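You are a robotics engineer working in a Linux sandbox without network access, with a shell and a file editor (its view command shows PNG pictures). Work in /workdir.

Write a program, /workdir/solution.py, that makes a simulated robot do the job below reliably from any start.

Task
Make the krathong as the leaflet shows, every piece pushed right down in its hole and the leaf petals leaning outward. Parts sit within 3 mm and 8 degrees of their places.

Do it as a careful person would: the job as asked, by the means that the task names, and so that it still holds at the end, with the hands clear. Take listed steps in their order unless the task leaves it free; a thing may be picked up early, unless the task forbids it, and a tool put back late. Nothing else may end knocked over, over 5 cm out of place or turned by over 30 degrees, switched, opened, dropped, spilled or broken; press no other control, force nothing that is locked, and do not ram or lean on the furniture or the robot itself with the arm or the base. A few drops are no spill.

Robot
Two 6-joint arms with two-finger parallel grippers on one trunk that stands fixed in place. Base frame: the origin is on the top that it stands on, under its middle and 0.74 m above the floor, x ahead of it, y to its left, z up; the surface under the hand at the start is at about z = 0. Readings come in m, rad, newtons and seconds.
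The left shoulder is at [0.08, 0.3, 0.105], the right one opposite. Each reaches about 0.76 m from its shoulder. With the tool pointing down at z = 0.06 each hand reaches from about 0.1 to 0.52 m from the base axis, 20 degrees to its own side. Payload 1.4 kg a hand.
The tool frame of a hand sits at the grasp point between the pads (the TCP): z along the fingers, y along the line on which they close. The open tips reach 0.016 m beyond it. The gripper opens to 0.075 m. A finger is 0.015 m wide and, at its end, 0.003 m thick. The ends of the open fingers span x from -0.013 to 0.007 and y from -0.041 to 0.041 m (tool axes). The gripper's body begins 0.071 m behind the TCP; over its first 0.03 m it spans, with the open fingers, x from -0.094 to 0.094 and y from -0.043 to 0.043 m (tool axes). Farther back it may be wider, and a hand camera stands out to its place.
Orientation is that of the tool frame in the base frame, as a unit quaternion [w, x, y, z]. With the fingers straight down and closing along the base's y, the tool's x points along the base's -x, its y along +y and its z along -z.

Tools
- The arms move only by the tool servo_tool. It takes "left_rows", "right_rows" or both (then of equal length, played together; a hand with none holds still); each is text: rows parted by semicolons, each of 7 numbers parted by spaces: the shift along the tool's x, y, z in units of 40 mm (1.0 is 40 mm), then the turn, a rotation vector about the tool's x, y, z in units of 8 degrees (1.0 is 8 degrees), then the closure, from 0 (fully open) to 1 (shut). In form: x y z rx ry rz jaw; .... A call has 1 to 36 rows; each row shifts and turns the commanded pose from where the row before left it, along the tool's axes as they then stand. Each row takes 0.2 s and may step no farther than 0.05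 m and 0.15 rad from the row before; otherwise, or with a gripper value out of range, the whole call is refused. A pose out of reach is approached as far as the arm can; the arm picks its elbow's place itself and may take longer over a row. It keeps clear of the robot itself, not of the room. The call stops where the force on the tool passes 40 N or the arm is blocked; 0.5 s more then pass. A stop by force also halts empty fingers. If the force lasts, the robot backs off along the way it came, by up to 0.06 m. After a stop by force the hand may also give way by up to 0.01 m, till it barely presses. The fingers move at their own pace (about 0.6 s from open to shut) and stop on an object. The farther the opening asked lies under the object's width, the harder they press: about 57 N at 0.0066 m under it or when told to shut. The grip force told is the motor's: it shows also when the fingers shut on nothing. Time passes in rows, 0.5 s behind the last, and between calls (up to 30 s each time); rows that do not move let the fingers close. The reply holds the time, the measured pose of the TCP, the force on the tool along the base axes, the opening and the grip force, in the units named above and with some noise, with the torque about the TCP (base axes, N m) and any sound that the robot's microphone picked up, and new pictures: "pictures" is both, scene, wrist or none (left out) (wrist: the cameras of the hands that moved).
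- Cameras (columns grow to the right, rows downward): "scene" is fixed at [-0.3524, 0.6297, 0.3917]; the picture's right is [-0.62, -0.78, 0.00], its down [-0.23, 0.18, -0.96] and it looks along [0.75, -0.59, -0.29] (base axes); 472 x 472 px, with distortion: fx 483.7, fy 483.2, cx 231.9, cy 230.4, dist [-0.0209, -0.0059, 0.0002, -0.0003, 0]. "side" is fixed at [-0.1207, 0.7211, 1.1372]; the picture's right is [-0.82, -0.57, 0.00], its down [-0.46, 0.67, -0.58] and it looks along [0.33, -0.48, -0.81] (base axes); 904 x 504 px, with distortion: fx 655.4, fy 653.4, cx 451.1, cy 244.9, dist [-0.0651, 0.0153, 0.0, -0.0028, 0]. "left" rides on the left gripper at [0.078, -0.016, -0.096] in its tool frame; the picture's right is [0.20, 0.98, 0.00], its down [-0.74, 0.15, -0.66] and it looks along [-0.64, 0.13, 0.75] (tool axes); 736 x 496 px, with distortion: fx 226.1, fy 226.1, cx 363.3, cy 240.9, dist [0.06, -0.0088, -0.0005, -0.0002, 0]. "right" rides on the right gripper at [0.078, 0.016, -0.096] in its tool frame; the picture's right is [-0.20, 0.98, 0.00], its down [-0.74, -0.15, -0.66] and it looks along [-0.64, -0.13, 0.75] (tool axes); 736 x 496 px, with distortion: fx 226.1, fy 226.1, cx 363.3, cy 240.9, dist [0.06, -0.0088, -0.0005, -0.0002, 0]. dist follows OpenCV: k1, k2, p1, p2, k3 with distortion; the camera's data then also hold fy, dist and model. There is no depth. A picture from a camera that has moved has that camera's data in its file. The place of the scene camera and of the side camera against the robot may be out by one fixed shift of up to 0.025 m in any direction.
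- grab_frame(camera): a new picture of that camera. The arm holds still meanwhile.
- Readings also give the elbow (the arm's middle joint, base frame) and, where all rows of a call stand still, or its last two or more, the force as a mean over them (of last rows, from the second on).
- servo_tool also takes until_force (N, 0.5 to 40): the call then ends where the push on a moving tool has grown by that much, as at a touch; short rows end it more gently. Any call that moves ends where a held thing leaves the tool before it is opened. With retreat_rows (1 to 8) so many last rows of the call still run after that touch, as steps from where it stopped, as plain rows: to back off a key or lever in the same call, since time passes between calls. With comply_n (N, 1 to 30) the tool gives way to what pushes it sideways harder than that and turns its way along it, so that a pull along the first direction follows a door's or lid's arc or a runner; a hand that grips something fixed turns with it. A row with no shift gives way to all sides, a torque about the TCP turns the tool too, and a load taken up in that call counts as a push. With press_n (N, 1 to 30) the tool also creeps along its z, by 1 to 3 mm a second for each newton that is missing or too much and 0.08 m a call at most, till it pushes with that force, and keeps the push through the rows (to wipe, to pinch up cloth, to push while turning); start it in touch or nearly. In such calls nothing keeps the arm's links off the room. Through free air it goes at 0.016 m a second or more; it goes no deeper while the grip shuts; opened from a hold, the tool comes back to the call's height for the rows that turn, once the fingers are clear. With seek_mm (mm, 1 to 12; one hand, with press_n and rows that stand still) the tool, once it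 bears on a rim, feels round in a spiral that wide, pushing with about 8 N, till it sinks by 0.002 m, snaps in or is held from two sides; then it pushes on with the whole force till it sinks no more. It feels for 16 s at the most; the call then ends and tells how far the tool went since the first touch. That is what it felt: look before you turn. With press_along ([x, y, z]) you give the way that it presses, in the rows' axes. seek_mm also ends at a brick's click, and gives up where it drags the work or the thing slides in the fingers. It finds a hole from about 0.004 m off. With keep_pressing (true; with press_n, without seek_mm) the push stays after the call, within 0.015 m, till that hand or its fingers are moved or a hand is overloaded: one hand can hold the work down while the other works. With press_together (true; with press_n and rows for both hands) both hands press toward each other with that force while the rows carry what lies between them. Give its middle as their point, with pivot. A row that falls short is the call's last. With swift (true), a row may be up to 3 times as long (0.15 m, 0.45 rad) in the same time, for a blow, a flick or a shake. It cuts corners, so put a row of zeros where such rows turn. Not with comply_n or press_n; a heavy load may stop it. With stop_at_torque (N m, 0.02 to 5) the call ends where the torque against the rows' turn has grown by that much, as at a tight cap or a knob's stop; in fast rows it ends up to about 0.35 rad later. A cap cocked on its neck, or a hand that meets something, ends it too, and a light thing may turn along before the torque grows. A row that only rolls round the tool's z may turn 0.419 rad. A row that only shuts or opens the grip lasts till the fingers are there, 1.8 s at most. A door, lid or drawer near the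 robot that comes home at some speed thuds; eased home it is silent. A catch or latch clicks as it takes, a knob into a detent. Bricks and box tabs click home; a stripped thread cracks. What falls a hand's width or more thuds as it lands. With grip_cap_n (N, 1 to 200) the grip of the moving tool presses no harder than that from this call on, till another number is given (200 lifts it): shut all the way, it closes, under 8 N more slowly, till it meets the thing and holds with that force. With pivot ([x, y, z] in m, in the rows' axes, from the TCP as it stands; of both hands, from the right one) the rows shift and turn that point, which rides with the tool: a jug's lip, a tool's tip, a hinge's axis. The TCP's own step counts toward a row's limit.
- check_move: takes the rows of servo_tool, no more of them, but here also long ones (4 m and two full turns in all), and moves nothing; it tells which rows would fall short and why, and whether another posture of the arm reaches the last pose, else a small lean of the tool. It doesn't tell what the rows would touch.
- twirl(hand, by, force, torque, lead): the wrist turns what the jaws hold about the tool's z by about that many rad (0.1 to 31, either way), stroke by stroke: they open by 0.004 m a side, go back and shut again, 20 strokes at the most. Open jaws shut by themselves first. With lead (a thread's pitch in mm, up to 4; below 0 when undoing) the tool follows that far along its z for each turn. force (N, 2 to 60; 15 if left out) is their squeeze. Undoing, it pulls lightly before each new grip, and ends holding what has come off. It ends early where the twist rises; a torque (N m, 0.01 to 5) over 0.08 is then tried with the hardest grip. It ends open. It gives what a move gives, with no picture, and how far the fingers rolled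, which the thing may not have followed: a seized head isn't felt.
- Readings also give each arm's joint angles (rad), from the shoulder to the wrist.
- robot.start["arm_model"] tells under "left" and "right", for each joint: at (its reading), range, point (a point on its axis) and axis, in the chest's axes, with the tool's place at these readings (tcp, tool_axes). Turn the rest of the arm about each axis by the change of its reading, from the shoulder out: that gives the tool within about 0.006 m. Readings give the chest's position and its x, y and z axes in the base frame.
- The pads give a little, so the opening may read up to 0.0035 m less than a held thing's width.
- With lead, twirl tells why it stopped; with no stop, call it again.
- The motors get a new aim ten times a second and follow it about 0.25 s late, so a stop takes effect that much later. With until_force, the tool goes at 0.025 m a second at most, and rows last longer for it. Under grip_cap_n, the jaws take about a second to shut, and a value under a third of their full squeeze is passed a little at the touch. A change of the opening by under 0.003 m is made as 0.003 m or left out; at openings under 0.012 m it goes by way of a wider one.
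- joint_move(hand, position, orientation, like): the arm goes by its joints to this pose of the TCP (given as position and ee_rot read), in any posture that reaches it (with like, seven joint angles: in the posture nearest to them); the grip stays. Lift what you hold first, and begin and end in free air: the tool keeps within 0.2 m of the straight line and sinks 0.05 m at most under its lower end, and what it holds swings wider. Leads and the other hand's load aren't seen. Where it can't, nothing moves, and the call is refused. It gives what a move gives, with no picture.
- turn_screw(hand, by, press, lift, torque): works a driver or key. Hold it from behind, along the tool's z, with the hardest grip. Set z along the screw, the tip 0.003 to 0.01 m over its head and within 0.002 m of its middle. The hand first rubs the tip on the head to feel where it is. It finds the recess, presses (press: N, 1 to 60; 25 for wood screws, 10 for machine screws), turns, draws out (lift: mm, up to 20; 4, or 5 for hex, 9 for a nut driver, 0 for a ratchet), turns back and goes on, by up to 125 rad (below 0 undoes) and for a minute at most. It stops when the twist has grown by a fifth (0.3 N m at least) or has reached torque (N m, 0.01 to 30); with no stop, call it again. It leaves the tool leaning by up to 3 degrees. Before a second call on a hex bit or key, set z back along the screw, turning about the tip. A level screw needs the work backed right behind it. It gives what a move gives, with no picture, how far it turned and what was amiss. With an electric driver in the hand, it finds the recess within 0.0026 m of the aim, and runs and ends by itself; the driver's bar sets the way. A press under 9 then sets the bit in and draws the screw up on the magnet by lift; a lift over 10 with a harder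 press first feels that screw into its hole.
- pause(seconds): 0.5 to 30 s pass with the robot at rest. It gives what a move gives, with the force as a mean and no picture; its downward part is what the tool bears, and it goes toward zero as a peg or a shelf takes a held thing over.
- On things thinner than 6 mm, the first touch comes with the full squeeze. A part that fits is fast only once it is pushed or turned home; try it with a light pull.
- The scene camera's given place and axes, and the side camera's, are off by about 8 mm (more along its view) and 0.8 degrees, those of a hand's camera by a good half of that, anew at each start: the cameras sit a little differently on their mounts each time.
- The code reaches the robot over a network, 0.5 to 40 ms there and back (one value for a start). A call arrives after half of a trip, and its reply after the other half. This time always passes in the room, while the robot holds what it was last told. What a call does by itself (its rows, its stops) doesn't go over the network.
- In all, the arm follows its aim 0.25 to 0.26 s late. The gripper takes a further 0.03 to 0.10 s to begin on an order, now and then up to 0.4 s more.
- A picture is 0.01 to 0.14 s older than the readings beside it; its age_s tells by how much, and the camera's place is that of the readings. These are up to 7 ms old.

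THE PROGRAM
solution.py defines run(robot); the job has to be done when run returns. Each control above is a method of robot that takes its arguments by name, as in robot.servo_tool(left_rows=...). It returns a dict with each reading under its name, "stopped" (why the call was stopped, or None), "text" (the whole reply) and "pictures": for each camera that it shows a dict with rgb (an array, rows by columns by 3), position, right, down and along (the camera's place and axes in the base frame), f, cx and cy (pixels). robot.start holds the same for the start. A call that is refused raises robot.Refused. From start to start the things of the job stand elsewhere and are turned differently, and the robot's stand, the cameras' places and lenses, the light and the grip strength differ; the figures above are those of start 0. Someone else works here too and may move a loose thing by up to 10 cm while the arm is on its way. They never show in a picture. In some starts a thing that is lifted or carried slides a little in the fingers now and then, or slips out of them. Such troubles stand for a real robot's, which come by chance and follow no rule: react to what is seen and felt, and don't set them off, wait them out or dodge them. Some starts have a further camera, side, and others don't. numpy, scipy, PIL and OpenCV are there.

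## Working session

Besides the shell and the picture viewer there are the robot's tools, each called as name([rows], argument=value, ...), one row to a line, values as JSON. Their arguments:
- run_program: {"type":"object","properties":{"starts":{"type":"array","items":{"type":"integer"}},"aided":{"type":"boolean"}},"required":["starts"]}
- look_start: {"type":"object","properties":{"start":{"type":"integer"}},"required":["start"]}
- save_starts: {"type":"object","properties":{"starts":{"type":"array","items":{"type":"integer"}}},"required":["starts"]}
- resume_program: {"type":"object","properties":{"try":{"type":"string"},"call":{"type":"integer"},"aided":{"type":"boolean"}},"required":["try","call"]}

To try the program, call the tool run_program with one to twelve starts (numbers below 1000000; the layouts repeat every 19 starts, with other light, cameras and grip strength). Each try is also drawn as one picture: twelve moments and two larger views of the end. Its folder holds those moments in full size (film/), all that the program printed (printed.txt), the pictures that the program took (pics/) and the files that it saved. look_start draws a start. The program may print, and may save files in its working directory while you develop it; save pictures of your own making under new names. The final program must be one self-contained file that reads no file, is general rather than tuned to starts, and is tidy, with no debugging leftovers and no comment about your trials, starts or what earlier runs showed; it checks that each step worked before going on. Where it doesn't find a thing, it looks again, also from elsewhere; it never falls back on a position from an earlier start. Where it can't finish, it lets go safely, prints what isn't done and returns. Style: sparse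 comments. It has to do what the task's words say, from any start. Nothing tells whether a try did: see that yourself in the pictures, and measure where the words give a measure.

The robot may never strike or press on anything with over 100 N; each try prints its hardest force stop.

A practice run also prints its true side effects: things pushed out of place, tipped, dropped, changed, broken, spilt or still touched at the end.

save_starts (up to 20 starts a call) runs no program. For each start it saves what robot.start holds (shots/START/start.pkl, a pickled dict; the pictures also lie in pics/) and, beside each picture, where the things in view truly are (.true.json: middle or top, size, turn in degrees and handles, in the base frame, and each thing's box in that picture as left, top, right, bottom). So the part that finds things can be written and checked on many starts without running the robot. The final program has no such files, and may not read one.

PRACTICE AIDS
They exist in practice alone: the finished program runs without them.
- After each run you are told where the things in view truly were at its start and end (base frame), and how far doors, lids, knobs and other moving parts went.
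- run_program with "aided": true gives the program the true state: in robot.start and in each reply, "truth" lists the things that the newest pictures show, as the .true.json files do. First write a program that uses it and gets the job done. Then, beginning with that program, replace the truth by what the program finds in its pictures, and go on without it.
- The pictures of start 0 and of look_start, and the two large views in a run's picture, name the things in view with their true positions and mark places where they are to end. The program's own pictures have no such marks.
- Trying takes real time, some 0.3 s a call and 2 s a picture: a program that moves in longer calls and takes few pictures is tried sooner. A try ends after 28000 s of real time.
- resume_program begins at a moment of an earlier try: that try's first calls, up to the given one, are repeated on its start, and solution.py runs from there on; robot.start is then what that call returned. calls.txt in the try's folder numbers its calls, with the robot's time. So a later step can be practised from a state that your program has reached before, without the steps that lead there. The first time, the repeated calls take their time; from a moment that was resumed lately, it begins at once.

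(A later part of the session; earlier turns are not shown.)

```bash
cd /workdir; cat prog/b_fit.py
```

```text
# ---------------------------------------------------------------- shapes

BEVELS = unit([v for v in itertools.product((-1, 0, 1), repeat=3) if any(v)])


class Solid:
    """A convex body."""

    def __init__(self, points, colour=None):
        hull = ConvexHull(points)
        eq = hull.equations
        self.colour, self.points = colour, hull.points[hull.vertices]
        self.planes = eq[np.unique(np.round(eq, 5), axis=0, return_index=True)[1]]
        self.bounds = np.vstack([self.planes, np.c_[BEVELS, -(self.points @ BEVELS.T).max(0)]])
        self.centre = (self.points.min(0) + self.points.max(0)) / 2
        self.radius = norm(self.points - self.centre).max()
        self.edges = [(*hull.points[np.delete(hull.simplices[i], k)], eq[i, :3], eq[j, :3])
                      for i, near in enumerate(hull.neighbors) for k, j in enumerate(near)
                      if i < j and eq[i, :3] @ eq[j, :3] < 0.9995]

    def distance(self, P):
        return (self.bounds[:, :3] @ P.T + self.bounds[:, 3:]).max(0)

    def crossed(self, eye, P, grow=0.0):
        """Whether the solid lies on the way from the eye to each point."""
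        d = P - eye
        t = np.clip(d @ (self.centre - eye) / (d * d).sum(1), 0, 1)
        hit = norm(eye + t[:, None] * d - self.centre) < self.radius + grow
        if hit.any():
            a = self.planes[:, :3] @ eye + self.planes[:, 3] - grow
            b = d[hit] @ self.planes[:, :3].T
            t = -a / np.where(np.abs(b) < 1e-12, 1e-12, b)
            hit[hit] = np.where(b < 0, t, 0).max(1).clip(0) < np.where(b >= 0, t, 1).min(1).clip(None, 1)
        return hit


def box(low, high):
    return np.array(list(itertools.product(*zip(low, high))), float)


def ring(radius, z=0.0, n=16):
    return radius * polar(2 * np.pi * np.arange(n) / n) + z * EZ


def lathe(profile, n=16):
    return np.vstack([ring(r, z, n) for r, z in profile])


class Shape:
    """Coloured solids, and marks: polygons on their faces, counter-clockwise about the face's normal."""

    def __init__(self, solids, marks=(), step=2.5 * MM):
        self.solids = solids
        self.points = np.vstack([solid.points for solid in solids])
        self.hull = Solid(box(self.points.min(0), self.points.max(0)))
        rows, colours, owner = [], [], []
        for solid in solids:
            for a, b, n1, n2 in solid.edges if solid.colour else ():
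                for p in along(a, b, min(step, solid.radius / 7)):
                    rows.append([p, unit(b - a), n1, n2, n1 + n2])
                    colours.append(solid.colour)
                    owner.append(-1)
        for k, (corners, normal, colour) in enumerate(marks):
            for a, b in zip(corners, np.roll(corners, -1, 0)):
                for p in along(a, b, step):
                    rows.append([p, unit(b - a), normal, -normal, np.cross(b - a, normal)])
                    colours.append(colour)
                    owner.append(k)
        self.rows, self.colours, self.owner = np.array(rows).reshape(-1, 5, 3), np.array(colours), np.array(owner)

    def distance(self, P):
        return np.min([solid.distance(P) for solid in self.solids], 0)

    def crossed(self, eye, P, grow=0.0):
        hit = self.hull.crossed(eye, P, grow)
        if hit.any():
            hit[hit] = np.any([solid.crossed(eye, P[hit], grow) for solid in self.solids], 0)
        return hit

    def outline(self, eye):
        """Points of the contour seen from the eye, with its direction, its outer side and its colour."""
        P, tangent, n1, n2, out = self.rows.transpose(1, 0, 2)
        ray = unit(eye - P)
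        f1, f2 = (ray * n1).sum(1), (ray * n2).sum(1)
        k = np.flatnonzero(np.where(self.owner < 0, f1 * f2 < 0, f1 > 0.3))
        side = unit(np.cross(tangent[k], ray[k]))
        side *= np.sign((side * out[k]).sum(1))[:, None]
        free = ~self.crossed(eye, P[k] + np.where(self.owner[k, None] >= 0, 3 * MM * ray[k], 0.3 * MM * side))
        for solid in self.solids:
            same = self.colours[k] == solid.colour
            if same.any():
                free[same] &= ~solid.crossed(eye, (P[k] + 0.8 * MM * side - 0.1 * ray[k])[same])
        k = k[free]
        return P[k], tangent[k], side[free], self.colours[k]


class Node:
    """A pose under estimation, with what is known of it beforehand. Without a spread it is fixed."""

    def __init__(self, T, spread=None, parent=None):
        self.parent, self.cover = parent, np.zeros((6, 6))
        self.reset(T, spread)

    def reset(self, T, spread=None):
        self.T, self.prior, self.info = T, T, None
        if spread is not None:
            sigma = np.concatenate([np.broadcast_to(s, 3) for s in spread])
            A = np.kron(np.eye(2), T[:3, :3])
            self.info = A.T @ np.diag(sigma ** -2.0) @ A

    def loosen(self, spread):
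        """Takes the last fit as what is known, less sure by the spread."""
        self.reset(self.T, spread)
        self.info = np.linalg.inv(np.linalg.inv(self.info) + self.cover)

    def line(self):
        return [self] + (self.parent.line() if self.parent else [])

    def world(self):
        return self.parent.world() @ self.T if self.parent else self.T


class Thing:
    """A shape at a place."""

    def __init__(self, shape, T=np.eye(4), spread=None, parent=None):
        self.shape, self.node = shape, Node(T, spread, parent)

    @property
    def T(self):
        return self.node.world()

    def distance(self, P):
        return self.shape.distance(apply(inv(self.T), P))

    def crossed(self, eye, P, grow=0.0):
        back = inv(self.T)
        return self.shape.crossed(apply(back, eye), apply(back, P), grow)


# ---------------------------------------------------------------- pictures, and fitting shapes to them

def camera_pose(picture):
    return pose(frame(picture['along'], picture['right']), picture['position'])


class Lens:
    def __init__(self, picture):
        self.f = np.array([picture['f'], picture.get('fy', picture['f'])], float)
        self.c = np.array([picture['cx'], picture['cy']]) - 0.5
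        self.dist = np.array(picture.get('dist', np.zeros(5)), float)
        self.K = np.array([[self.f[0], 0, self.c[0]], [0, self.f[1], self.c[1]], [0, 0, 1]])
        self.size = np.array(picture['rgb'].shape[1::-1])

    def project(self, P):
        z = np.maximum(P[..., 2], MM)
        x, y = P[..., 0] / z, P[..., 1] / z
        k1, k2, p1, p2, k3 = self.dist
        r2 = np.minimum(x * x + y * y, 4.5)
        k = 1 + r2 * (k1 + r2 * (k2 + r2 * k3))
        u = x * k + 2 * p1 * x * y + p2 * (r2 + 2 * x * x)
        v = y * k + 2 * p2 * x * y + p1 * (r2 + 2 * y * y)
        return np.stack([u, v], -1) * self.f + self.c

    def rays(self, uv):
        uv = np.asarray(uv, float)
        if not uv.size:
            return np.zeros((0, 3))
        stop = (cv2.TERM_CRITERIA_COUNT, 20, 0)
        xy = cv2.undistortPointsIter(uv.reshape(-1, 1, 2), self.K, self.dist, None, None, stop).reshape(uv.shape)
        return unit(np.concatenate([xy, np.ones_like(xy[..., :1])], -1))

    def covers(self, P, margin=3):
        uv = self.project(P)
        return (P[..., 2] > 0.02) & np.all((uv >= margin) & (uv <= self.size - 1 - margin), -1)


def sample(image, uv):
    flat = np.clip(uv, -99, 4000).astype(np.float32).reshape(-1, 2)
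    grid = np.zeros((len(flat) // 1000 * 1000 + 1000, 2), np.float32)
    grid[:len(flat)] = flat
    out = cv2.remap(image, grid.reshape(-1, 1000, 2), None, cv2.INTER_LINEAR)
    return out.reshape((-1,) + image.shape[2:])[:len(flat)].reshape(uv.shape[:-1] + image.shape[2:])


TINTS = ['plain', 'hidden', 'green', 'orange', 'purple', 'yellow', 'red', 'white']


class View:
    """A picture from a hand's camera, with the pose of that hand and what was in the way."""

    def __init__(self, arm, rgb, others=()):
        self.arm, self.rgb, self.others = arm, rgb, list(others)
        self.q, self.width = arm.q, arm.width
        self.renew()

    def renew(self, T=None, spread=(1.5 * MM, 0.25 * DEG)):
        self.node = Node(self.arm.tool(self.q) if T is None else T, spread)
        self.mount = self.arm.mount()
        self.blockers = [Thing(gripper(self.width), parent=self.node)] + self.others

    def camera(self):
        return self.node.world() @ self.mount

    def eye(self):
        return self.camera()[:3, 3]

    def pixel(self, P):
        return self.arm.lens.project(apply(inv(self.camera()), P))

    def colour(self, uv):
        return sample(self.rgb, uv) * self.arm.gains

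    def tints(self):
        """For each pixel, which of TINTS it shows."""
        red, green, blue = np.moveaxis(cv2.GaussianBlur(self.rgb * self.arm.gains, (0, 0), 0.7) + 4, -1, 0)
        u, v = np.log(green / red), np.log(blue / red)
        rows, columns = np.mgrid[2:len(red):4, 2:len(red[0]):4]
        rays = self.ray(np.c_[columns.ravel(), rows.ravel()])
        free = self.sees(self.eye() + rays * np.minimum(self.eye()[2] / np.maximum(-rays[:, 2:], 1e-3), 0.6), grow=3 * MM)
        hidden = cv2.resize(np.uint8(~free).reshape(rows.shape), red.shape[::-1], interpolation=cv2.INTER_NEAREST) > 0
        tests = [hidden, (u > 0.06) & (v < 0.05), (v < -1.15) & (u < 0.17 * v - 0.16), (u < -0.35) & (v > u + 0.25),
                 v < -1.2, (u < -0.45) & (v > u - 0.33), (v > -0.22) & (red > 70)]
        return np.uint8(np.select(tests, range(1, len(TINTS))))

    def unclaimed(self):
        return self.tints

    def claim(self, things):
        """Leaves only the tints that these things don't explain."""
        self.unclaimed = self.tints.copy()
        for thing in things:
            for solid in thing.shape.solids:
                local = apply(inv(self.camera()) @ thing.T, solid.points)
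                if self.arm.lens.covers(local, -40).all():
                    corners = cv2.convexHull(np.int32(np.rint(self.arm.lens.project(local))))
                    cv2.fillConvexPoly(self.unclaimed, corners, TINTS.index('hidden'))
                    cv2.polylines(self.unclaimed, [corners], True, TINTS.index('hidden'), 2)

    def tint_at(self, P):
        local = apply(np.float32(inv(self.camera())), np.float32(P))
        uv = np.rint(self.arm.lens.project(local)).astype(int)
        inside = (local[:, 2] > 0.02) & np.all((uv >= 0) & (uv < self.arm.lens.size), 1)
        return np.where(inside, self.unclaimed[uv[:, 1] * inside, uv[:, 0] * inside], TINTS.index('hidden'))

    def ray(self, uv):
        return self.arm.lens.rays(uv) @ self.camera()[:3, :3].T

    def sees(self, P, things=(), grow=MM):
        seen, eye = self.arm.lens.covers(apply(inv(self.camera()), P)), self.eye()
        for thing in itertools.chain(self.blockers, things):
            if seen.any():
                seen[seen] = ~thing.crossed(eye, P[seen], grow)
        return seen


# Mixes of red, green and blue that are higher inside a thing of this colour than around it,
# and the least step across its edge as a part of the brightness. A crease may step either way.
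CUES = {'dark': ((-0.5, -0.5, 0), 0.10), 'light': ((0.5, 0.6, -0.4), 0.08), 'green': ((-1, 1.08, -0.22), 0.06),
        'white': ((-0.3, 0, 1), 0.08), 'orange': ((0.35, 0, -1), 0.08), 'purple': ((0.2, -1, 0.6), 0.08),
        'yellow': ((0.35, 0.35, -1), 0.08), 'red': ((0.75, -1, 0.2), 0.05), 'tan': ((0.3, -0.4, -0.5), 0.06),
        'pale': ((-0.75, 1, 0), 0.05), 'crease': ((0.2, 0.6, 0.2), 0.05)}

# A blossom's outline is ragged, so its points count for little.
BLOSSOM_TRUST = 0.1


def find_edges(view, uv, normal, colours, reach):
    """The shift along each normal to the likeliest edge, and a weight for it."""
    s = np.arange(-reach - 2.5, reach + 2.75, 0.5)
    line = uv[:, None] + s[:, None] * normal[:, None]
    side = 0.6 * normal[:, None, ::-1] * [1, -1]
    profile = (view.colour(line + side) + view.colour(line - side)) / 2
    mix = np.array([CUES[c][0] for c in colours])
    least = np.array([CUES[c][1] for c in colours])
    level = ndimage.maximum_filter1d(profile[..., :2].mean(-1), 9, axis=1) + 12
    fall = -7 * ndimage.gaussian_filter1d(np.einsum('nsc,nc->ns', profile, mix), 1.3, axis=1, order=1)
    fall = np.where((colours == 'crease')[:, None], np.abs(fall), fall)
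    strength = fall / level / least[:, None]
    peak = (fall >= np.roll(fall, 1, 1)) & (fall >= np.roll(fall, -1, 1)) & (np.abs(s) <= reach + 0.5)
    merit = np.where(peak, np.sqrt(strength.clip(0)) * np.exp(-0.5 * (s / reach) ** 2), 0)
    i, k = np.arange(len(uv)), np.argmax(merit, 1).clip(1, len(s) - 2)
    a, b, c = fall[i, k - 1], fall[i, k], fall[i, k + 1]
    shift = s[k] + 0.25 * (a - c) / np.minimum(a - 2 * b + c, -1e-6)
    return shift.clip(-reach - 1, reach + 1), np.where(peak[i, k], (strength[i, k] - 0.8).clip(0, 1), 0)


def match(view, thing, others, reach):
    """Pairs the thing's contour with edges in the picture."""
    T = thing.T
    P, tangent, side, colours = thing.shape.outline(apply(inv(T), view.eye()))
    k = view.sees(apply(T, P), [other for other in others if other is not thing])
    if not k.any():
        return None
    P, tangent, side, colours = P[k], tangent[k], side[k], colours[k]
    uv = view.pixel(apply(T, P))
    normal = unit(view.pixel(apply(T, P + 1e-4 * tangent)) - uv)[:, ::-1] * [1, -1]
    normal *= np.sign(((view.pixel(apply(T, P + 1e-4 * side)) - uv) * normal).sum(1))[:, None]
    shift, weight = find_edges(view, uv, normal, colours, reach + ('orange' in colours))
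    return SimpleNamespace(view=view, thing=thing, P=P, normal=normal, goal=(uv * normal).sum(1) + shift,
                           weight=weight, miss=shift, colours=colours, rough=1 + (colours == 'orange'),
                           trust=np.where(np.isin(colours, ('orange', 'purple')), BLOSSOM_TRUST, 1))


def agreement(matches, thing, colours=None, view=None, within=1.2):
    """The part of a thing's contour that lies on an edge, and how many of its points were in sight."""
    hits = [(m.weight * (np.abs(m.miss) < within * m.rough))[np.isin(m.colours, colours or m.colours)]
            for m in matches if m.thing is thing and view in (None, m.view)]
    hits = np.concatenate(hits + [[]])
    return hits.sum() / max(len(hits), 1), len(hits)


def fit(views, things, others=(), reaches=(8, 5, 3, 2, 2), fixed=()):
    """Moves the free nodes till the things' contours lie on the pictures' edges."""
    nodes = {n: None for item in [*views, *things] for n in item.node.line() if n.info is not None and n not in fixed}
    slot = {n: slice(6 * k, 6 * k + 6) for k, n in enumerate(nodes)}
    for reach in reaches:
        matches = [m for m in (match(view, thing, others, reach) for view in views for thing in things) if m]
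        for scale in (0.8, 0.45, 0.3):
            H, g = np.zeros((6 * len(nodes),) * 2), np.zeros(6 * len(nodes))
            for m in matches:
                W = apply(m.thing.T, m.P)
                at = (m.view.pixel(W + 1e-5 * np.eye(4, 3)[:, None]) * m.normal).sum(-1)
                slope, m.miss = (at[:3] - at[3]).T / 1e-5, m.goal - at[3]
                J = np.zeros((len(W), len(g)))
                for sign, line in ((1, m.thing.node.line()), (-1, m.view.node.line())):
                    for n in line:
                        if n in slot:
                            T = n.world()
                            local = slope @ T[:3, :3]
                            J[:, slot[n]] += sign * np.hstack([local, np.cross(apply(inv(T), W), local)])
                w = m.trust * m.weight / (1 + (m.miss / (scale * reach * m.rough)) ** 2) ** 2 / (0.3 * reach * m.rough) ** 2
                H += J.T @ (J * w[:, None])
                g += J.T @ (w * m.miss)
            for n in nodes:
                H[slot[n], slot[n]] += n.info
                g[slot[n]] -= n.info @ untwist(inv(n.prior) @ n.T)
            step = np.linalg.solve(H, g)
            for n in nodes:
                n.T = n.T @ twist(step[slot[n]])
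    cover = np.linalg.inv(H)
    for n in nodes:
        n.cover = cover[slot[n], slot[n]]
    return matches
```

```bash
cd /workdir; cat dev/devlib.py dev/full.py dev/work.py; cat tmp/w3.py tmp/dg.py tmp/t30.py tmp/hd.py | head -220
```

```text
"""Practice-only helpers: plain dumps of what the program saw."""
import pickle, time, traceback, cv2, numpy as np
import core as C
np.set_printoptions(precision=2, suppress=True, linewidth=170)
def png(rgb): return cv2.imencode('.png', np.ascontiguousarray(rgb), [cv2.IMWRITE_PNG_COMPRESSION, 1])[1]
def plain_start(start):
    s = dict(start); s['pictures'] = {h: dict(start['pictures'][h]) for h in ('left', 'right')}
    return s
class Recorder:
    """Mixin: notes every picture with both arms' readings."""
    def look(self, arm):
        view = super().look(arm)
        view.note = dict(hand=arm.hand, q={a.hand: a.q for a in self.arms}, width={a.hand: a.width for a in self.arms})
        self.__dict__.setdefault('shots', []).append(dict(view.note, png=png(view.rgb)))
        return view
def state(S):
    """The map as plain data."""
    return dict(start=plain_start(S.robot.start), error={a.hand: a.error for a in S.arms}, gains={a.hand: a.gains for a in S.arms},
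                mount={a.hand: a.given_mount for a in S.arms},
                base=S.base.T if S.base else None, racks=[r.T for r in S.racks], backdrop=[(b.shape.points, b.T) for b in S.backdrop],
                loose=[(p.kind, p.T, p.quality, p.upright) for p in S.loose], seated={k: (p.kind, p.node.T) for k, p in S.seated.items()},
                held={a.hand: a.held and (a.held.kind, a.held.node.T) for a in S.arms},
                q={a.hand: a.q for a in S.arms}, aim={a.hand: a.aim for a in S.arms}, asked={a.hand: a.asked for a in S.arms},
                extra={k: getattr(S, k) for k in getattr(S, 'KEEP', ())}, lag={a.hand: (a.drift, a.lead) for a in S.arms})
def set_state(S, d):
    for a in S.arms:
        a.error, a.gains, a.given_mount = d['error'][a.hand], d['gains'][a.hand], d['mount'][a.hand]
        a.q, a.aim, a.asked = d['q'][a.hand], d['aim'][a.hand], d['asked'][a.hand]
        if d['lag'][a.hand] is not None: a.drift, a.lead = d['lag'][a.hand]
    S.base = C.Holder(C.base_shape(tuple(sorted(d['seated']))), C.HOLES, d['base']); S.unseen = []
    S.racks = [C.Holder(C.rack_shape(s), C.rack_holes(s), T) for s, T in zip(C.SIDE, d['racks'])]
    S.backdrop = [C.Thing(C.Shape([C.Solid(P)]), T) for P, T in d['backdrop']]; S.loose = []; S.backdrop[0] = C.post(d['backdrop'][0][0][:, 1].min())
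    for kind, T, quality, upright in d['loose']:
        S.loose.append(C.Piece(kind, T)); S.loose[-1].quality, S.loose[-1].upright = quality, upright
    for k, (kind, T) in d['seated'].items():
        S.seated[k] = C.Piece(kind, T); S.seated[k].node.parent = S.base.node
    for p in S.loose: p.node.cover = np.diag(np.repeat([5e-4, .02], 3) ** 2)
    for k, v in d['extra'].items(): setattr(S, k, v)
def dump(S, name='map.pkl'):
    pickle.dump(dict(state(S), shots=S.shots, surveyed=len(S.views)), open(name, 'wb'))
def replay(S, s):
    for a in S.arms: a.q, a.width = s['q'][a.hand], s['width'][a.hand]
    a = getattr(S, s['hand']); o = S.other(a)
    return C.View(a, cv2.imdecode(s['png'], 1), a.blockers(3) + o.blockers())
def restore(path, cls=None, views=True):
    d = pickle.load(open(path, 'rb'))
    class R: start = d['start']
    S = (cls or C.Scout)(R()); set_state(S, d); S.shots = d['shots']
    if views:
        V = [replay(S, s) for s in d['shots']]; S.views, S.later = V[:d['surveyed']], V[d['surveyed']:]
    for a in S.arms: a.q, a.width = d['q'][a.hand], d['asked'][a.hand]
    return S
class Logged:
    """Wraps the robot: keeps every reply, prints the stops."""
    def __init__(self, robot):
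        self.robot, self.start, self.Refused, self.log = robot, robot.start, robot.Refused, []
    def __getattr__(self, name):
        def call(**k):
            r = getattr(self.robot, name)(**k)
            self.log.append((name, k, {a: b for a, b in r.items() if a not in ('pictures', 'text')}))
            why = r.get('stopped') or next((v for a, v in r.items() if 'out of reach' in a), None)
            if why:
                h = 'left' if 'left_rows' in k else 'right'
                print('  call', len(self.log), h, str(why)[:90], np.delete(r[h + '_joint angles'], 2), np.round(r[h + '_ft_force']))
            return r
        return call
def crop(view, things, t, half=.05, n=240, gamma=.7, others=None):
    Cm = view.camera(); d = np.asarray(t) - Cm[:3, 3]; R = C.frame(d, np.cross(d, C.EZ + [1e-3, 0, 0])); g = np.linspace(-half, half, n); X_, Y_ = np.meshgrid(g, g)
    W = np.asarray(t) + X_[..., None] * R[:, 0] + Y_[..., None] * R[:, 1]
    im = cv2.remap(np.ascontiguousarray((view.rgb * view.arm.gains)[..., ::-1]).astype(np.float32), view.pixel(W).astype(np.float32), None, cv2.INTER_CUBIC)
    im = (255 * (im.clip(0, 255) / 255.) ** gamma).astype(np.uint8); ff = C.norm(d) * (n - 1) / 2 / half
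    for tg in things:
        m = C.match(view, tg, others or things, 2)
        if m is None: continue
        p = (C.apply(tg.T, m.P) - Cm[:3, 3]) @ R; uv = p[:, :2] / p[:, 2:] * ff + (n - 1) / 2
        for u, w, e in zip(uv, m.weight, m.miss):
            if np.abs(u).max() < 3000: cv2.circle(im, (int(round(u[0] * 16)), int(round(u[1] * 16))), 12, (255, 255, 0) if w > .3 and abs(e) < 1.2 else (0, 0, 255), -1, cv2.LINE_AA, 4)
    return im
def six(T): x = C.untwist(T); return '[%.1f %.1f %.1f|%.1f %.1f %.1f]' % (*x[:3] * 1e3, *np.degrees(x[3:]))
class Tracer(Recorder):
    """Mixin: a log of the steps in log.txt, crops of every fit in fits/, and a state to resume from at each step."""
    base_calls = 0
    def calls(self): return self.base_calls + len(self.robot.log)
    def say(self, *a):
        with open('log.txt', 'a') as f: print('%d' % self.calls(), *a, file=f)
    def checkpoint(self, what):
        import os; os.makedirs('states', exist_ok=True)
        if self.robot.log and self.robot.log[-1][0] != 'servo_tool': self.play(self.left, [self.left.aim])
        pickle.dump(dict(state(self), calls=self.calls()), open('states/%04d.pkl' % self.calls(), 'wb')); self.say('==', what, '(%.0f s)' % (time.time() - self.t0))
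    quiet = False
    def fix(self, arms, pieces, landmarks, *a, **k):
        before = [p.node.T for p in pieces]; seen = super().fix(arms, pieces, landmarks, *a, **k); seen.drawn = [*landmarks, *pieces]
        if pieces and not self.quiet: self.note(seen, pieces[0], before[0])
        return seen
    def note(self, seen, p, before):
        import os; os.makedirs('fits', exist_ok=True)
        at = C.apply(p.T, [0, 0, .015 if p.kind != 'incense' else .03])
        for v in seen.views:
            im = crop(v, seen.drawn, at, .055 if p.kind == 'petal' else .045, others=seen.others); cv2.putText(im, '%d%s q%.2f' % (self.calls(), v.arm.hand[0], p.quality), (2, 12), 0, .45, (255, 255, 255))
            cv2.imwrite('fits/%04d%s.jpg' % (self.calls(), v.arm.hand[0]), im, [cv2.IMWRITE_JPEG_QUALITY, 92])
        k = getattr(self, 'target', None); holder = [a for a in self.arms if a.held is p]
        self.say('  fix', p.kind[:3], 'q%.2f' % p.quality, 'moved', six(C.inv(before) @ p.node.T), 'dr', *['%.1f' % (1e3 * C.norm(v.node.T[:3, 3] - v.node.prior[:3, 3])) for v in seen.views],
                 *(['hole', '%.1f|%.1f' % tuple(np.multiply(C.off_place(p.kind, C.inv(self.hole(k)) @ p.T), [1e3, 1 / C.DEG])), 'tip', np.round(1e3 * C.apply(C.inv(self.hole(k)) @ p.T, C.TIP), 1), 's%.2f' % (1e3 * C.tip_doubt(p)[0])] if k is not None else []),
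                 *['w%.1f f%.1f l%d' % (a.width * 1e3, a.squeeze, C.lean(p.node.T) / C.DEG) for a in holder])
    def pick(self, plan):
        self.checkpoint('pick %s %s tilt %d by %s  lean %d risk %.1f cost %.1f' % (plan.piece.kind, plan.piece.centre.round(3), np.degrees(np.arccos(plan.piece.T[2, 2].clip(-1, 1))), plan.arm.hand,
                        C.lean(C.inv(plan.G)) / C.DEG, plan.risk, plan.cost))
        return super().pick(plan)
    def close(self, arm, *a):
        n = len(self.robot.log); ok = super().close(arm, *a)
        self.say('  closed', a[0].kind, ok, *['%s%.1f/%.1f' % (c[0][0], c[2][arm.hand + '_grip_width'] * 1e3, c[2][arm.hand + '_gripper_force']) for c in self.robot.log[n:]]); return ok
    def work_on(self, kind):
        try: return super().work_on(kind)
        except C.Setback: raise
        except Exception:
            self.say('!!!! BUG', traceback.format_exc()[-700:]); raise C.Setback('bug')
    def note_setback(self, why):
        tb = traceback.extract_tb(why.__traceback__); self.say('!! SETBACK', why, '<', ' '.join(f.name for f in tb[1:] if 'devlib' not in f.filename))
    def look_closer(self, spot, *a, **k):
        super().look_closer(spot, *a, **k); self.say('  closer', spot.round(3), a, [(p.kind[:3], '%.2f' % p.quality, int(np.degrees(np.arccos(p.T[2, 2].clip(-1, 1))))) for p in self.loose if C.norm((p.centre - spot)[:2]) < .13])
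    def look_again(self, *a):
        self.checkpoint('look again'); super().look_again(*a); self.say('  missing', {k: self.missing(k) for k in C.COUNTS})
    def count_seated(self):
        old = set(self.seated); super().count_seated()
        for k in set(self.seated) - old: self.say('++ SEATED', k, self.seated[k].kind)
    def set_in(self, arm, k, *a):
        self.checkpoint('set %s in %d by %s' % (arm.held.kind, k, arm.hand)); self.target = k
        try: return super().set_in(arm, k, *a)
        finally: self.target = None
    def upright(self, arm, plan):
        self.checkpoint('upright %s by %s lean %d swing %d tilt %d cost %.1f at %s' % (arm.held.kind, arm.hand, C.lean(arm.held.node.T) / C.DEG, plan.swing / C.DEG, plan.tilt / C.DEG, plan.cost, plan.wall[:2, 3].round(3)))
        super().upright(arm, plan); self.say('  lean now %d' % (C.lean(arm.held.node.T) / C.DEG))
    def lay_down(self, arm, *a):
        self.checkpoint('lay down %s by %s' % (arm.held.kind, arm.hand)); return super().lay_down(arm, *a)
    def check_hold(self, arm, *a, **k):
        before = arm.held.node.T; self.quiet = True
        try: seen = super().check_hold(arm, *a, **k)
        finally: self.quiet = False
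        self.note(seen, arm.held, before); return seen
def begin(cls, robot, path=None):
    """A job on this robot, from the start or from a saved state."""
    if not path:
        S = cls(Logged(robot))
    else:
        d = pickle.load(open(path, 'rb')); now = robot.start; L = Logged(robot); L.start = d['start']; S = cls(L); set_state(S, d)
        S.base_calls = d.get('calls', 0)
        for a in S.arms:
            a.read(now); h = d['held'][a.hand]
            if h:
                a.held = C.Piece(h[0], h[1]); g = C.GRIPS[h[0]]; a.held.quality = .6
                a.held.shape = C.piece_shape(h[0], round(min(a.width / g.width, 1), 2) if h[0] not in C.STICKS else 1.); a.held.node.cover = np.diag(np.repeat([1e-3, .04], 3) ** 2)
    S.t0 = time.time(); return S
def true_names(S):
    """Practice only: the simulator's numbering of the mapped pieces."""
    import sys; sys.path.insert(0, '/workdir/tmp'); from truth import start_truth
    soft = [p for p in S.loose if p.kind not in C.STICKS]; P = np.array([p.centre for p in soft])
    n = min(range(19), key=lambda n: C.cdist(P, [t['centre'] for t in start_truth(n)]).min(1).mean()); T = start_truth(n); names = {}
    for p in soft:
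        same = [t for t in T if p.kind in t['name']]; k = C.cdist([p.centre], [t['centre'] for t in same]).argmin()
        names[p] = '%s%d@%s' % (p.kind, k + 1, np.round(same[k]['centre'][:2], 2))
    return n, names
from devlib import *
from core import *
class Dev(Tracer, Job): pass
def run(robot):
    S = begin(Dev, robot)
    try:
        S.look_around(); S.checkpoint('mapped %s' % {k: S.missing(k) for k in COUNTS}); dump(S); S.set_all()
    except Exception: traceback.print_exc()
    S.checkpoint('end'); pickle.dump(S.robot.log, open('calls.pkl', 'wb')); print('seated', len(S.seated), 'free', [k for k in range(19) if k not in S.seated])
from devlib import *
from core import *
STATE = '/workdir/runs/021_start9/map.pkl'
class Dev(Tracer, Job): pass
def run(robot):
    S = begin(Dev, robot, STATE)
    try: S.set_all()
    except Exception: traceback.print_exc()
    S.checkpoint('end'); pickle.dump(S.robot.log, open('calls.pkl', 'wb')); print('seated', len(S.seated), 'free', [k for k in range(19) if k not in S.seated])
from hd import *
def st(run,n,cls=Job):
    d=pickle.load(open('/workdir/runs/%s/states/%04d.pkl'%(run,n),'rb'))
    class R: start=d['start']
    S=cls(R());set_state(S,d)
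    for a in S.arms:
        a.width=d['asked'][a.hand];h=d['held'][a.hand]
        if h: a.held=Piece(*h);a.width=.041
    return S
if __name__=='__main__':
    S=st('035_start17',966);a=S.left;print(a.q,S.right.q,S.room(a,a.q[None],a.width,S.obstacles(),S.load(a)))
    O=S.outlook('petal');p=S.plan_upright(a,O);side=np.sign(lean(a.held.node.T))
    g=a.joints(shifted(at_wall(p.wall,a.held.node.T,p.tilt,side),8*MM*p.wall[:3,1]+25*MM*EZ));print(g)
    th=S.obstacles()+[S.as_obstacle(S.right)]
    for r in (.03,.06,.1,.15):
        path,way,room=S.trace(a,[a.aim,S.raised(a,a.aim,r),S.raised(a,g,r),g],a.width,th);print((room*1e3).round().astype(int)[::2])
    S=st('035_start2',769);a=S.right;print(a.q,S.left.q,S.room(a,a.q[None],a.width,S.obstacles()),S.room(a,a.q[None],a.width,[S.as_obstacle(S.left)]))
"""Digest of a run's log: dg.py RUN [from to]"""
import sys,re
a,b=(int(sys.argv[2]),int(sys.argv[3])) if len(sys.argv)>2 else (0,1e9);line='';recent=[]
for s in open('/workdir/runs/%s/log.txt'%sys.argv[1]):
    m=re.match(r'(\d+) +(.*)',s)
    if not m: continue
    n,t=int(m[1]),m[2]
    if not a<=n<=b or t.startswith('fix'): continue
    t=re.sub(r' \(\d+ s\)','',t);t=re.sub(r' +',' ',t)
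    for x,y in (('marigold','mar'),('amaranth','ama'),('petal','pet'),('incense','inc'),('candle','can'),(' by left',' L'),(' by right',' R'),('== ',''),('SETBACK ',''),('work_on ',''),('carry_on ',''),(' tilt ',' t'),(' lean ',' l'),(' risk ',' r'),(' cost ',' c'),('closed ','cl '),('True ',''),("'",''),('++ SEATED','++')): t=t.replace(x,y)
    if t.startswith('closer'): t='closer '+t[t.index(') [')+2:]
    if t.startswith('cl '): t='cl '+t[7:]
    if t.startswith('mapped'): t=re.sub(r'np.int64|[()]','',t)
    key=re.sub(r'[-\d.]','',t)
    if key in recent[-2:] and key in recent[-4:-2] and not t.startswith(('pick','cl','++')): recent.append(key);line+='.';continue
    recent.append(key)
    if t.startswith('pick') or t.startswith('look again'): print(line);line=''
    line+=' |%d %s'%(n,t[:110])
print(line)
"""Plans whole jobs with ideal moves."""
from hd import *
import warnings;warnings.simplefilter('ignore')
def tilt(p): return np.degrees(np.arccos(p.T[2,2].clip(-1,1)))
def why(S,b):
    ob=S.obstacles(b.piece);q=b.arm.joints(b.piece.T@b.G)[None]
    each=[(S.room(b.arm,q,b.width,o,each=True)-.3*MARGINS).min() for o in [[]]+[[o] for o in ob]]
    w=int(np.argmin(each));G=squared(b.piece.kind,b.G)
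    return '%.1f %s sl%.2f sk%d'%(each[w]*1e3,'self/table' if w==0 else getattr(ob[w-1],'kind',None) or (['pole','pole','plate','plate','post','basket','leaflet','base','rackL','rackR'])[w-1],slack(q)[0],np.degrees(np.arccos(abs(G[0,1]))))
def ideal(b):
    T=inv(squared(b.piece.kind,b.G))
    return aligned(b.piece.kind,T)
if __name__=='__main__':
 for n in map(int,sys.argv[1:]):
  S=load(n,Planner,False);t0=time.time();line=''
  for kind in COUNTS:
    for it in range(14):
      P=[p for p in S.loose if p.kind==kind]
      if not P or not S.free_holes(kind): break
      O=S.outlook(kind);b=S.choose(P,O)
      if not b:
        for p in P:
          b=min((S.plan_pick(p,a,O,12) for a in S.arms),key=lambda b:b.risk);line+='\n     NONE %s %s t%d %.1f %s\n'%(kind,p.centre[:2].round(2),tilt(p),b.risk,why(S,b));S.loose.remove(p)
        break
      a=b.arm;a.held=Piece(kind,ideal(b));S.loose.remove(b.piece)
      line+=' %s%s'%(kind[0],a.hand[0].upper())+('(t%d r%.1f %s)'%(tilt(b.piece),b.risk,why(S,b)) if b.risk>3.5 else '')
      O=S.outlook(kind);s=S.plan_setting(a,O,a.held.node.T[None])[0]
      if s.cost>O.demand.min()+2.5:
        u=S.plan_upright(a,O)
        if u and u.cost+UPRIGHTING<s.cost:
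          l=lean(a.held.node.T);a.held.node.T=swung(kind,a.held.node.T,u.swing);line+='^(%d>%d t%d %.1f)'%(l/DEG,lean(a.held.node.T)/DEG,u.tilt/DEG,u.cost)
          s=S.plan_setting(a,O,a.held.node.T[None])[0]
      if np.isfinite(s.cost):
        k=s.hole;S.seated[k]=Piece(kind,S.hole(k));c=s.cost-O.demand[O.holes.index(k)];line+='%d'%k+('[%.1f]'%c if c>3 else '')
      else:
        T=S.plan_rest(a,O)
        if T is None: line+=' NOREST';a.held=None;continue
        W=T@a.held.node.T;R=min((turn(EZ,heading((W[:3,:3]@R0.T)[:,0]))@R0 for R0 in RESTS[kind]),key=lambda R:norm(rotvec(R.T@W[:3,:3])))
        S.loose.append(Piece(kind,pose(R,W[:3,3]*[1,1,0]-(piece_shape(kind).points@R[2]).min()*EZ)));line+='~'+('!' if b.onward<DETOUR else '')
      a.held=None
  print(n,'%.0fs'%(time.time()-t0),line,flush=True)
import sys,pickle,time,glob;sys.path[:0]=['/workdir/build','/workdir/tmp','/workdir/dev']
from core import *;from devlib import *;from truth import start_truth
from mont import mont
def load(n,cls=None,views=True): return restore(n if isinstance(n,str) else sorted(glob.glob(f'/workdir/runs/*_start{n}/map.pkl'))[-1],cls,views)
def ortho(views,z,x0,x1,y0,y1,step):
    X,Y=np.meshgrid(np.arange(x1,x0,-step),np.arange(y1,y0,-step),indexing='ij');P=np.stack([X,Y,0*X+z],-1).reshape(-1,3)
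    st=[]
    for v in views:
        ok=v.sees(P)&(norm(P-v.eye())<.6);c=np.full((len(P),3),np.nan,np.float32);c[ok]=v.colour(v.pixel(P[ok]));st.append(c)
    import warnings;warnings.simplefilter('ignore')
    return np.nan_to_num(np.nanmedian(st,0)).reshape(X.shape+(3,)).clip(0,255).astype(np.uint8)[...,::-1].copy()
def draw(view,things,scale=1,gamma=.7,reach=2):
    im=cv2.resize((255*((view.rgb*view.arm.gains)/255.).clip(0,1)**gamma).astype(np.uint8)[...,::-1],None,fx=scale,fy=scale,interpolation=cv2.INTER_CUBIC)
    for t in things:
        m=match(view,t,things,reach)
        if m is None: continue
        for u,w,e in zip((view.pixel(apply(t.T,m.P))+.5)*scale-.5,m.weight,m.miss): cv2.circle(im,(int(u[0]*16),int(u[1]*16)),14,(255,255,0) if w>.3 and abs(e)<1.2 else (0,0,255),-1,cv2.LINE_AA,4)
    return im
def crop(view,things,t,half=.06,n=300,gamma=.7):
    C=view.camera();d=np.asarray(t)-C[:3,3];R=frame(d,np.cross(d,EZ+[1e-3,0,0]));g=np.linspace(-half,half,n);X_,Y_=np.meshgrid(g,g)
    W=np.asarray(t)+X_[...,None]*R[:,0]+Y_[...,None]*R[:,1]
    im=cv2.remap(np.ascontiguousarray((view.rgb*view.arm.gains)[...,::-1]).astype(np.float32),view.pixel(W).astype(np.float32),None,cv2.INTER_CUBIC)
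    im=(255*(im.clip(0,255)/255.)**gamma).astype(np.uint8);ff=norm(d)*(n-1)/2/half
    for tg in things:
        m=match(view,tg,things,2)
        if m is None: continue
        p=(apply(tg.T,m.P)-C[:3,3])@R;uv=p[:,:2]/p[:,2:]*ff+(n-1)/2
        for u,w,e in zip(uv,m.weight,m.miss):
            if np.abs(u).max()<3000: cv2.circle(im,(int(round(u[0]*16)),int(round(u[1]*16))),16,(255,255,0) if w>.3 and abs(e)<1.2 else (0,0,255),-1,cv2.LINE_AA,4)
    return im
def tile(ims,cols,name='/workdir/tmp/m.png'):
    ims=list(ims)
    while len(ims)%cols: ims.append(ims[0]*0)
    cv2.imwrite(name,np.vstack([np.hstack(ims[k:k+cols]) for k in range(0,len(ims),cols)]))
def top(S,st=.002,views=None):
    im=ortho(views or S.views[::2],.008,0,.75,-.75,.7,st);px=lambda P:np.int32(np.c_[(.7-P[:,1])/st,(.75-P[:,0])/st])
    for t in S.obstacles():
        for so in t.shape.solids:
            P=apply(t.T,so.points)
            if t in S.backdrop: P=P[P[:,2]<.02] if (P[:,2]<.02).sum()>2 and abs(t.T[2,2])>.99 else P[so.points[:,2]>-.01]
            cv2.polylines(im,[cv2.convexHull(px(P))],True,(255,255,0) if getattr(t,'sure',True) else (0,0,255),1)
    return im
```

View /workdir/start0/pics/000_side.png

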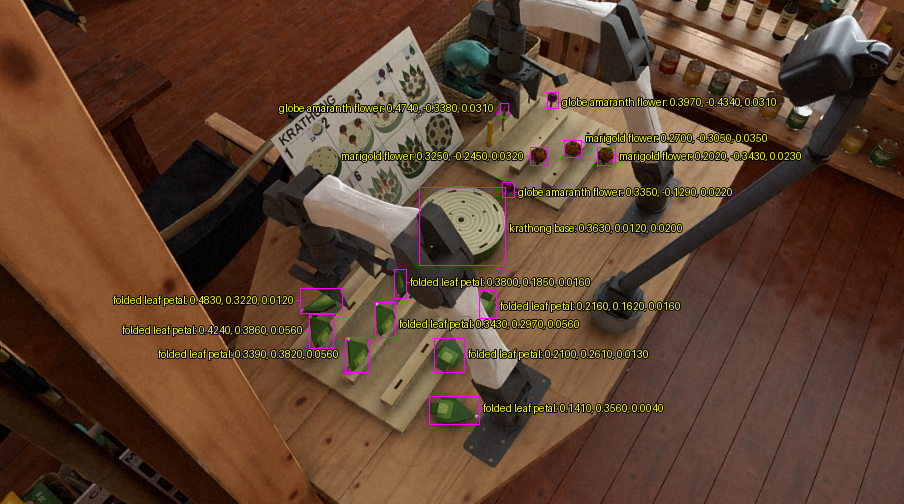

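```bash
cd /workdir; cat prog/e_see.py; cat tmp/fake.py
```

```text
# ---------------------------------------------------------------- finding the base, and the arms' own errors

def level_grid(centre, half, step):
    ticks = np.arange(-half, half, step)
    return centre + ticks[:, None, None] * EX + ticks[:, None] * EY


def dark_spots(view, centre, half, step=0.6 * MM):
    """Places and areas of the dark spots that have a pale, even rim."""
    grid = level_grid(centre, half, step)
    grey = view.colour(view.pixel(grid))[..., :2].mean(-1)
    ground = cv2.morphologyEx(cv2.GaussianBlur(grey, (0, 0), 1.6), cv2.MORPH_CLOSE, np.ones((27, 27)))
    labels = ndimage.label(grey < 0.68 * ground)[0]
    spots = []
    for k, (rows, columns) in enumerate(ndimage.find_objects(labels), 1):
        around = np.s_[max(rows.start - 6, 0):rows.stop + 6, max(columns.start - 6, 0):columns.stop + 6]
        spot = np.uint8(labels[around] == k)
        area = spot.sum() * step ** 2
        if 4e-6 < area < 260e-6:
            rim = cv2.dilate(spot, np.ones((9, 9))) > cv2.dilate(spot, np.ones((5, 5)))
            rim = grey[around][rim]
            if len(rim) and np.percentile(rim, 5) > max(0.65 * np.median(rim), 25):
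                spots.append([*grid[around][spot > 0].mean(0), area])
    return np.array(spots).reshape(-1, 4)


def locate_base(view, guess, half):
    """The base's pose as this picture alone shows it, turned like the guess; None if it isn't in sight."""
    holes = np.array([T[:3, 3] for _, T in HOLES])
    areas = np.array([ConvexHull(MOUTHS[kind][:, :2]).volume for kind, _ in HOLES])
    spots = dark_spots(view, guess[:3, 3], half)
    turns = turn(EZ, heading(guess[:, 0]) + DEG * np.arange(-60, 60, 2))
    best = 6.0, None, None
    for centre in spots[spots[:, 3] > 50e-6, :3]:
        near = spots[norm(spots[:, :3] - centre) < 0.12]
        for scale in np.arange(0.8, 1.3, 0.03) if len(near) > 8 else ():
            miss = norm(centre + scale * (holes @ turns.swapaxes(1, 2))[:, :, None] - near[:, :3])
            miss += np.abs(np.log(near[:, 3] / scale ** 2 / areas[:, None])) > 0.9
            score = np.exp(-(miss.min(2) / (5 * MM)) ** 2).sum(1)
            k = np.argmax(score)
            if score[k] > best[0]:
                best = score[k], pose(turns[k], centre), (near[miss[k].argmin(1), :3], miss[k].min(1) < 8 * MM)
    if best[1] is None:
        return None
    T, (found, paired) = best[1:]
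    uv = view.pixel(found[paired])
    x = optimize.least_squares(lambda x: (view.pixel(apply(T @ twist(x), holes[paired])) - uv).ravel(), np.zeros(6),
                               loss='soft_l1', f_scale=0.5, x_scale=np.repeat([0.01, 0.05], 3)).x
    return T @ twist(x)


def locate_rack(views, side):
    """The rack on this side: the pale oblong of its board first, then its edges and holes."""
    step = 4 * MM
    grid = level_grid([0.33, 0.3 * SIDE[side], BOARD[2]], 0.38, step)
    P, votes, count = grid.reshape(-1, 3), 0, 0
    for view in views:
        red, green, blue = view.colour(view.pixel(P)).T + 1
        seen = view.sees(P) & (green < 1.04 * red) & (norm(P - view.eye()) < 0.55)
        votes, count = votes + seen * np.tanh((green / red - 0.82) / 0.04), count + seen
    pale = np.float32(votes / (count + 1)).reshape(grid.shape[:2])
    pale[grid[..., 1] * SIDE[side] < -0.02] = 0
    best = -np.inf, None
    for R in turn(EZ, DEG * np.arange(-20, 21, 2)):
        beyond = (np.abs(level_grid(0, 0.24, step) @ R)[..., :2] - BOARD[:2]).max(-1)
        score = cv2.filter2D(pale, -1, np.where(beyond < 0, 0.3 + (beyond > -0.02), -1.0 * (beyond < 0.02)))
        if score.max() > best[0]:
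            best = score.max(), pose(R, P[score.argmax()] * [1, 1, 0])
    rack = Holder(rack_shape(side), rack_holes(side), best[1], ((0.01, 0.01, 0.001), (0.001, 0.001, 0.05)))
    matches = fit(views, [rack], reaches=(7, 4, 3, 2), fixed=[view.node for view in views])
    return rack if agreement(matches, rack, within=2)[0] > 0.2 else None


def sighting(view, landmark, T, others=()):
    """The landmark's pose in the camera's frame, fitted from T on, with its covariance; None if it fits badly."""
    thing = Thing(landmark.shape, T, (8 * MM, 3 * DEG))
    share, count = agreement(fit([view], [thing], others, (5, 3, 2, 1.5), [view.node]), thing)
    if share < 0.55 or count < 50:
        return None
    return SimpleNamespace(view=view, landmark=landmark, T=inv(view.camera()) @ thing.T, cover=thing.node.cover)


def adjoint(T):
    R = T[:3, :3]
    return np.block([[R, np.cross(T[:3, 3], R.T).T], [np.zeros((3, 3)), R]])


def calibrate(arms, sightings):
    """Finds the arms' errors, and the places of the landmarks on the table, that explain the sightings."""
    landmarks = list({s.landmark: None for s in sightings})
    play = np.diag(np.repeat([0.6 * MM, 0.15 * DEG], 3) ** 2)
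    whiten = []
    for s in sightings:
        A = adjoint(inv(s.view.mount @ s.T))
        whiten.append(np.linalg.inv(np.linalg.cholesky(s.cover + A @ play @ A.T)))
    whiten, seen = np.array(whiten), np.array([s.T for s in sightings])
    q, which = np.array([s.view.q for s in sightings]), [landmarks.index(s.landmark) for s in sightings]
    starts = np.array([landmark.T for landmark in landmarks])
    n = len(arms) * len(ERROR_SPREAD)

    def unpack(x):
        moves = x[n:].reshape(-1, 3)
        return (x[:n].reshape(len(arms), -1) * ERROR_SPREAD,
                starts @ pose(turn(EZ, 0.1 * moves[:, 2]), 0.02 * moves * [1, 1, 0]))

    def misses(x):
        errors, places = unpack(x)
        cameras = np.zeros(seen.shape)
        for arm, error in zip(arms, errors):
            own = np.array([s.view.arm is arm for s in sightings])
            cameras[own] = arm.tool(q, error)[own] @ arm.mount(error)
        miss = (whiten @ untwist(inv(cameras @ seen) @ places[which])[..., None])[..., 0]
        return np.r_[(miss / (1 + (miss ** 2).sum(1, keepdims=True) / 20) ** 0.25).ravel(), x[:n], 0.2 * x[n:]]

    start = np.r_[np.ravel([arm.error / ERROR_SPREAD for arm in arms]), np.zeros(3 * len(landmarks))]
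    errors, places = unpack(optimize.least_squares(misses, start, max_nfev=12).x)
    for arm, error in zip(arms, errors):
        arm.error = error
    for landmark, T in zip(landmarks, places):
        landmark.node = Node(T)


def meet(eye_a, ray_a, eye_b, ray_b):
    """Where two rays pass nearest to each other, and by what angle they miss."""
    d, c = eye_b - eye_a, (ray_a * ray_b).sum(-1)
    u, v = (ray_a * d).sum(-1), (ray_b * d).sum(-1)
    s, t = (u - c * v) / (1 - c * c + 1e-9), (c * u - v) / (1 - c * c + 1e-9)
    a, b = eye_a + s[:, None] * ray_a, eye_b + t[:, None] * ray_b
    return (a + b) / 2, np.where((s > 0.05) & (t > 0.05) & (c < 0.99), norm(a - b) / np.abs(s + t), 1)


def feature_points(views):
    """Places of the details ahead that two pictures have in common."""
    sift, found, points = cv2.SIFT_create(2500, contrastThreshold=0.012), [], [np.zeros((0, 3))]
    for view in views:
        keys, codes = sift.detectAndCompute(cv2.cvtColor(view.rgb, cv2.COLOR_RGB2GRAY), None)
        rays = view.ray([key.pt for key in keys])
        k = view.sees(view.eye() + 0.3 * rays) & (rays[:, 0] > 0.1)
        if k.any():
            found.append((view.eye(), rays[k], unit(np.sqrt(codes[k])).astype(np.float32)))
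    for (eye_a, rays_a, codes_a), (eye_b, rays_b, codes_b) in itertools.combinations(found, 2):
        alike = codes_a @ codes_b.T
        a = np.flatnonzero(alike.argmax(0)[alike.argmax(1)] == np.arange(len(alike)))
        b = alike.argmax(1)[a]
        P, miss = meet(eye_a, rays_a[a], eye_b, rays_b[b])
        points.append(P[(miss < 0.004) & (alike[a, b] > 0.88)])
    return np.vstack(points)


def locate_leaflet(views):
    """The leaflet and the room behind it: a steep plane full of details that faces the robot."""
    P = feature_points(views)
    P = P[(np.abs(P - [0.6, 0, 0.2]) < [0.22, 0.6, 0.17]).all(1)]
    if len(P) < 60:
        return None
    a, b, c = P[RNG.integers(len(P), size=(3, 4000))]
    normals = unit(np.cross(b - a, c - a))
    normals *= -np.sign(normals[:, :1])
    counts = [(np.abs((P - p) @ n) < 5 * MM).sum() * (n[0] < -0.6 and 0 < n[2] < 0.7) for p, n in zip(a, normals)]
    k = np.argmax(counts)
    P = P[np.abs((P - a[k]) @ normals[k]) < 6 * MM]
    if counts[k] < 50:
        return None
    normal = np.linalg.svd(P - P.mean(0), full_matrices=False)[2][2]
    T = pose(frame(normal * -np.sign(normal[0]), EZ), P.mean(0))
    P = apply(inv(T), P)
    P = P[cKDTree(P).query(P, 8)[0][:, -1] < 0.04]
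    low, high = P[:, 1].min() - 0.03, P[:, 1].max() + 0.03
    ground = -T[2, 3] / T[2, 0]
    return Thing(Shape([Solid(box((ground, low, -0.2), (ground + 0.34, high, 3 * MM)))]), T)
"""A kinematic stand-in for the robot: follows rows exactly, gives blank pictures."""
import pickle,numpy as np
class Fake:
    class Refused(Exception): pass
    def __init__(s,C,n):
        s.C=C;s.start=pickle.load(open(f'/workdir/shots/{n}/start.pkl','rb'));s.T={};s.w={};s.calls=0;s.rows=0
        for h in ('left','right'): s.T[h]=C.fk(h,np.delete(s.start[h+'_joint angles'],2));s.w[h]=.075
    def reply(s):
        r={'stopped':None}
        for h in s.T:
            r[h+'_position']=s.T[h][:3,3];r[h+'_joint angles']=np.insert(s.C.ik(h,s.T[h]),2,0);r[h+'_grip_width']=s.w[h];r[h+'_gripper_force']=0
        return r
    def servo_tool(s,**k):
        s.calls+=1
        for h in s.T:
            for row in k.get(h+'_rows','').split(';'):
                if not row: continue
                v=np.array(row.split(),float);x=v[:6]*np.repeat([.04,np.radians(8)],3);s.rows+=1
                assert np.linalg.norm(x[:3])<.05 and np.linalg.norm(x[3:])<.15,x
                s.T[h]=s.T[h]@s.C.twist(x);s.w[h]=.075*(1-v[6])
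        return s.reply()
    def grab_frame(s,camera): return {'pictures':{camera:s.start['pictures'][camera]}}
```

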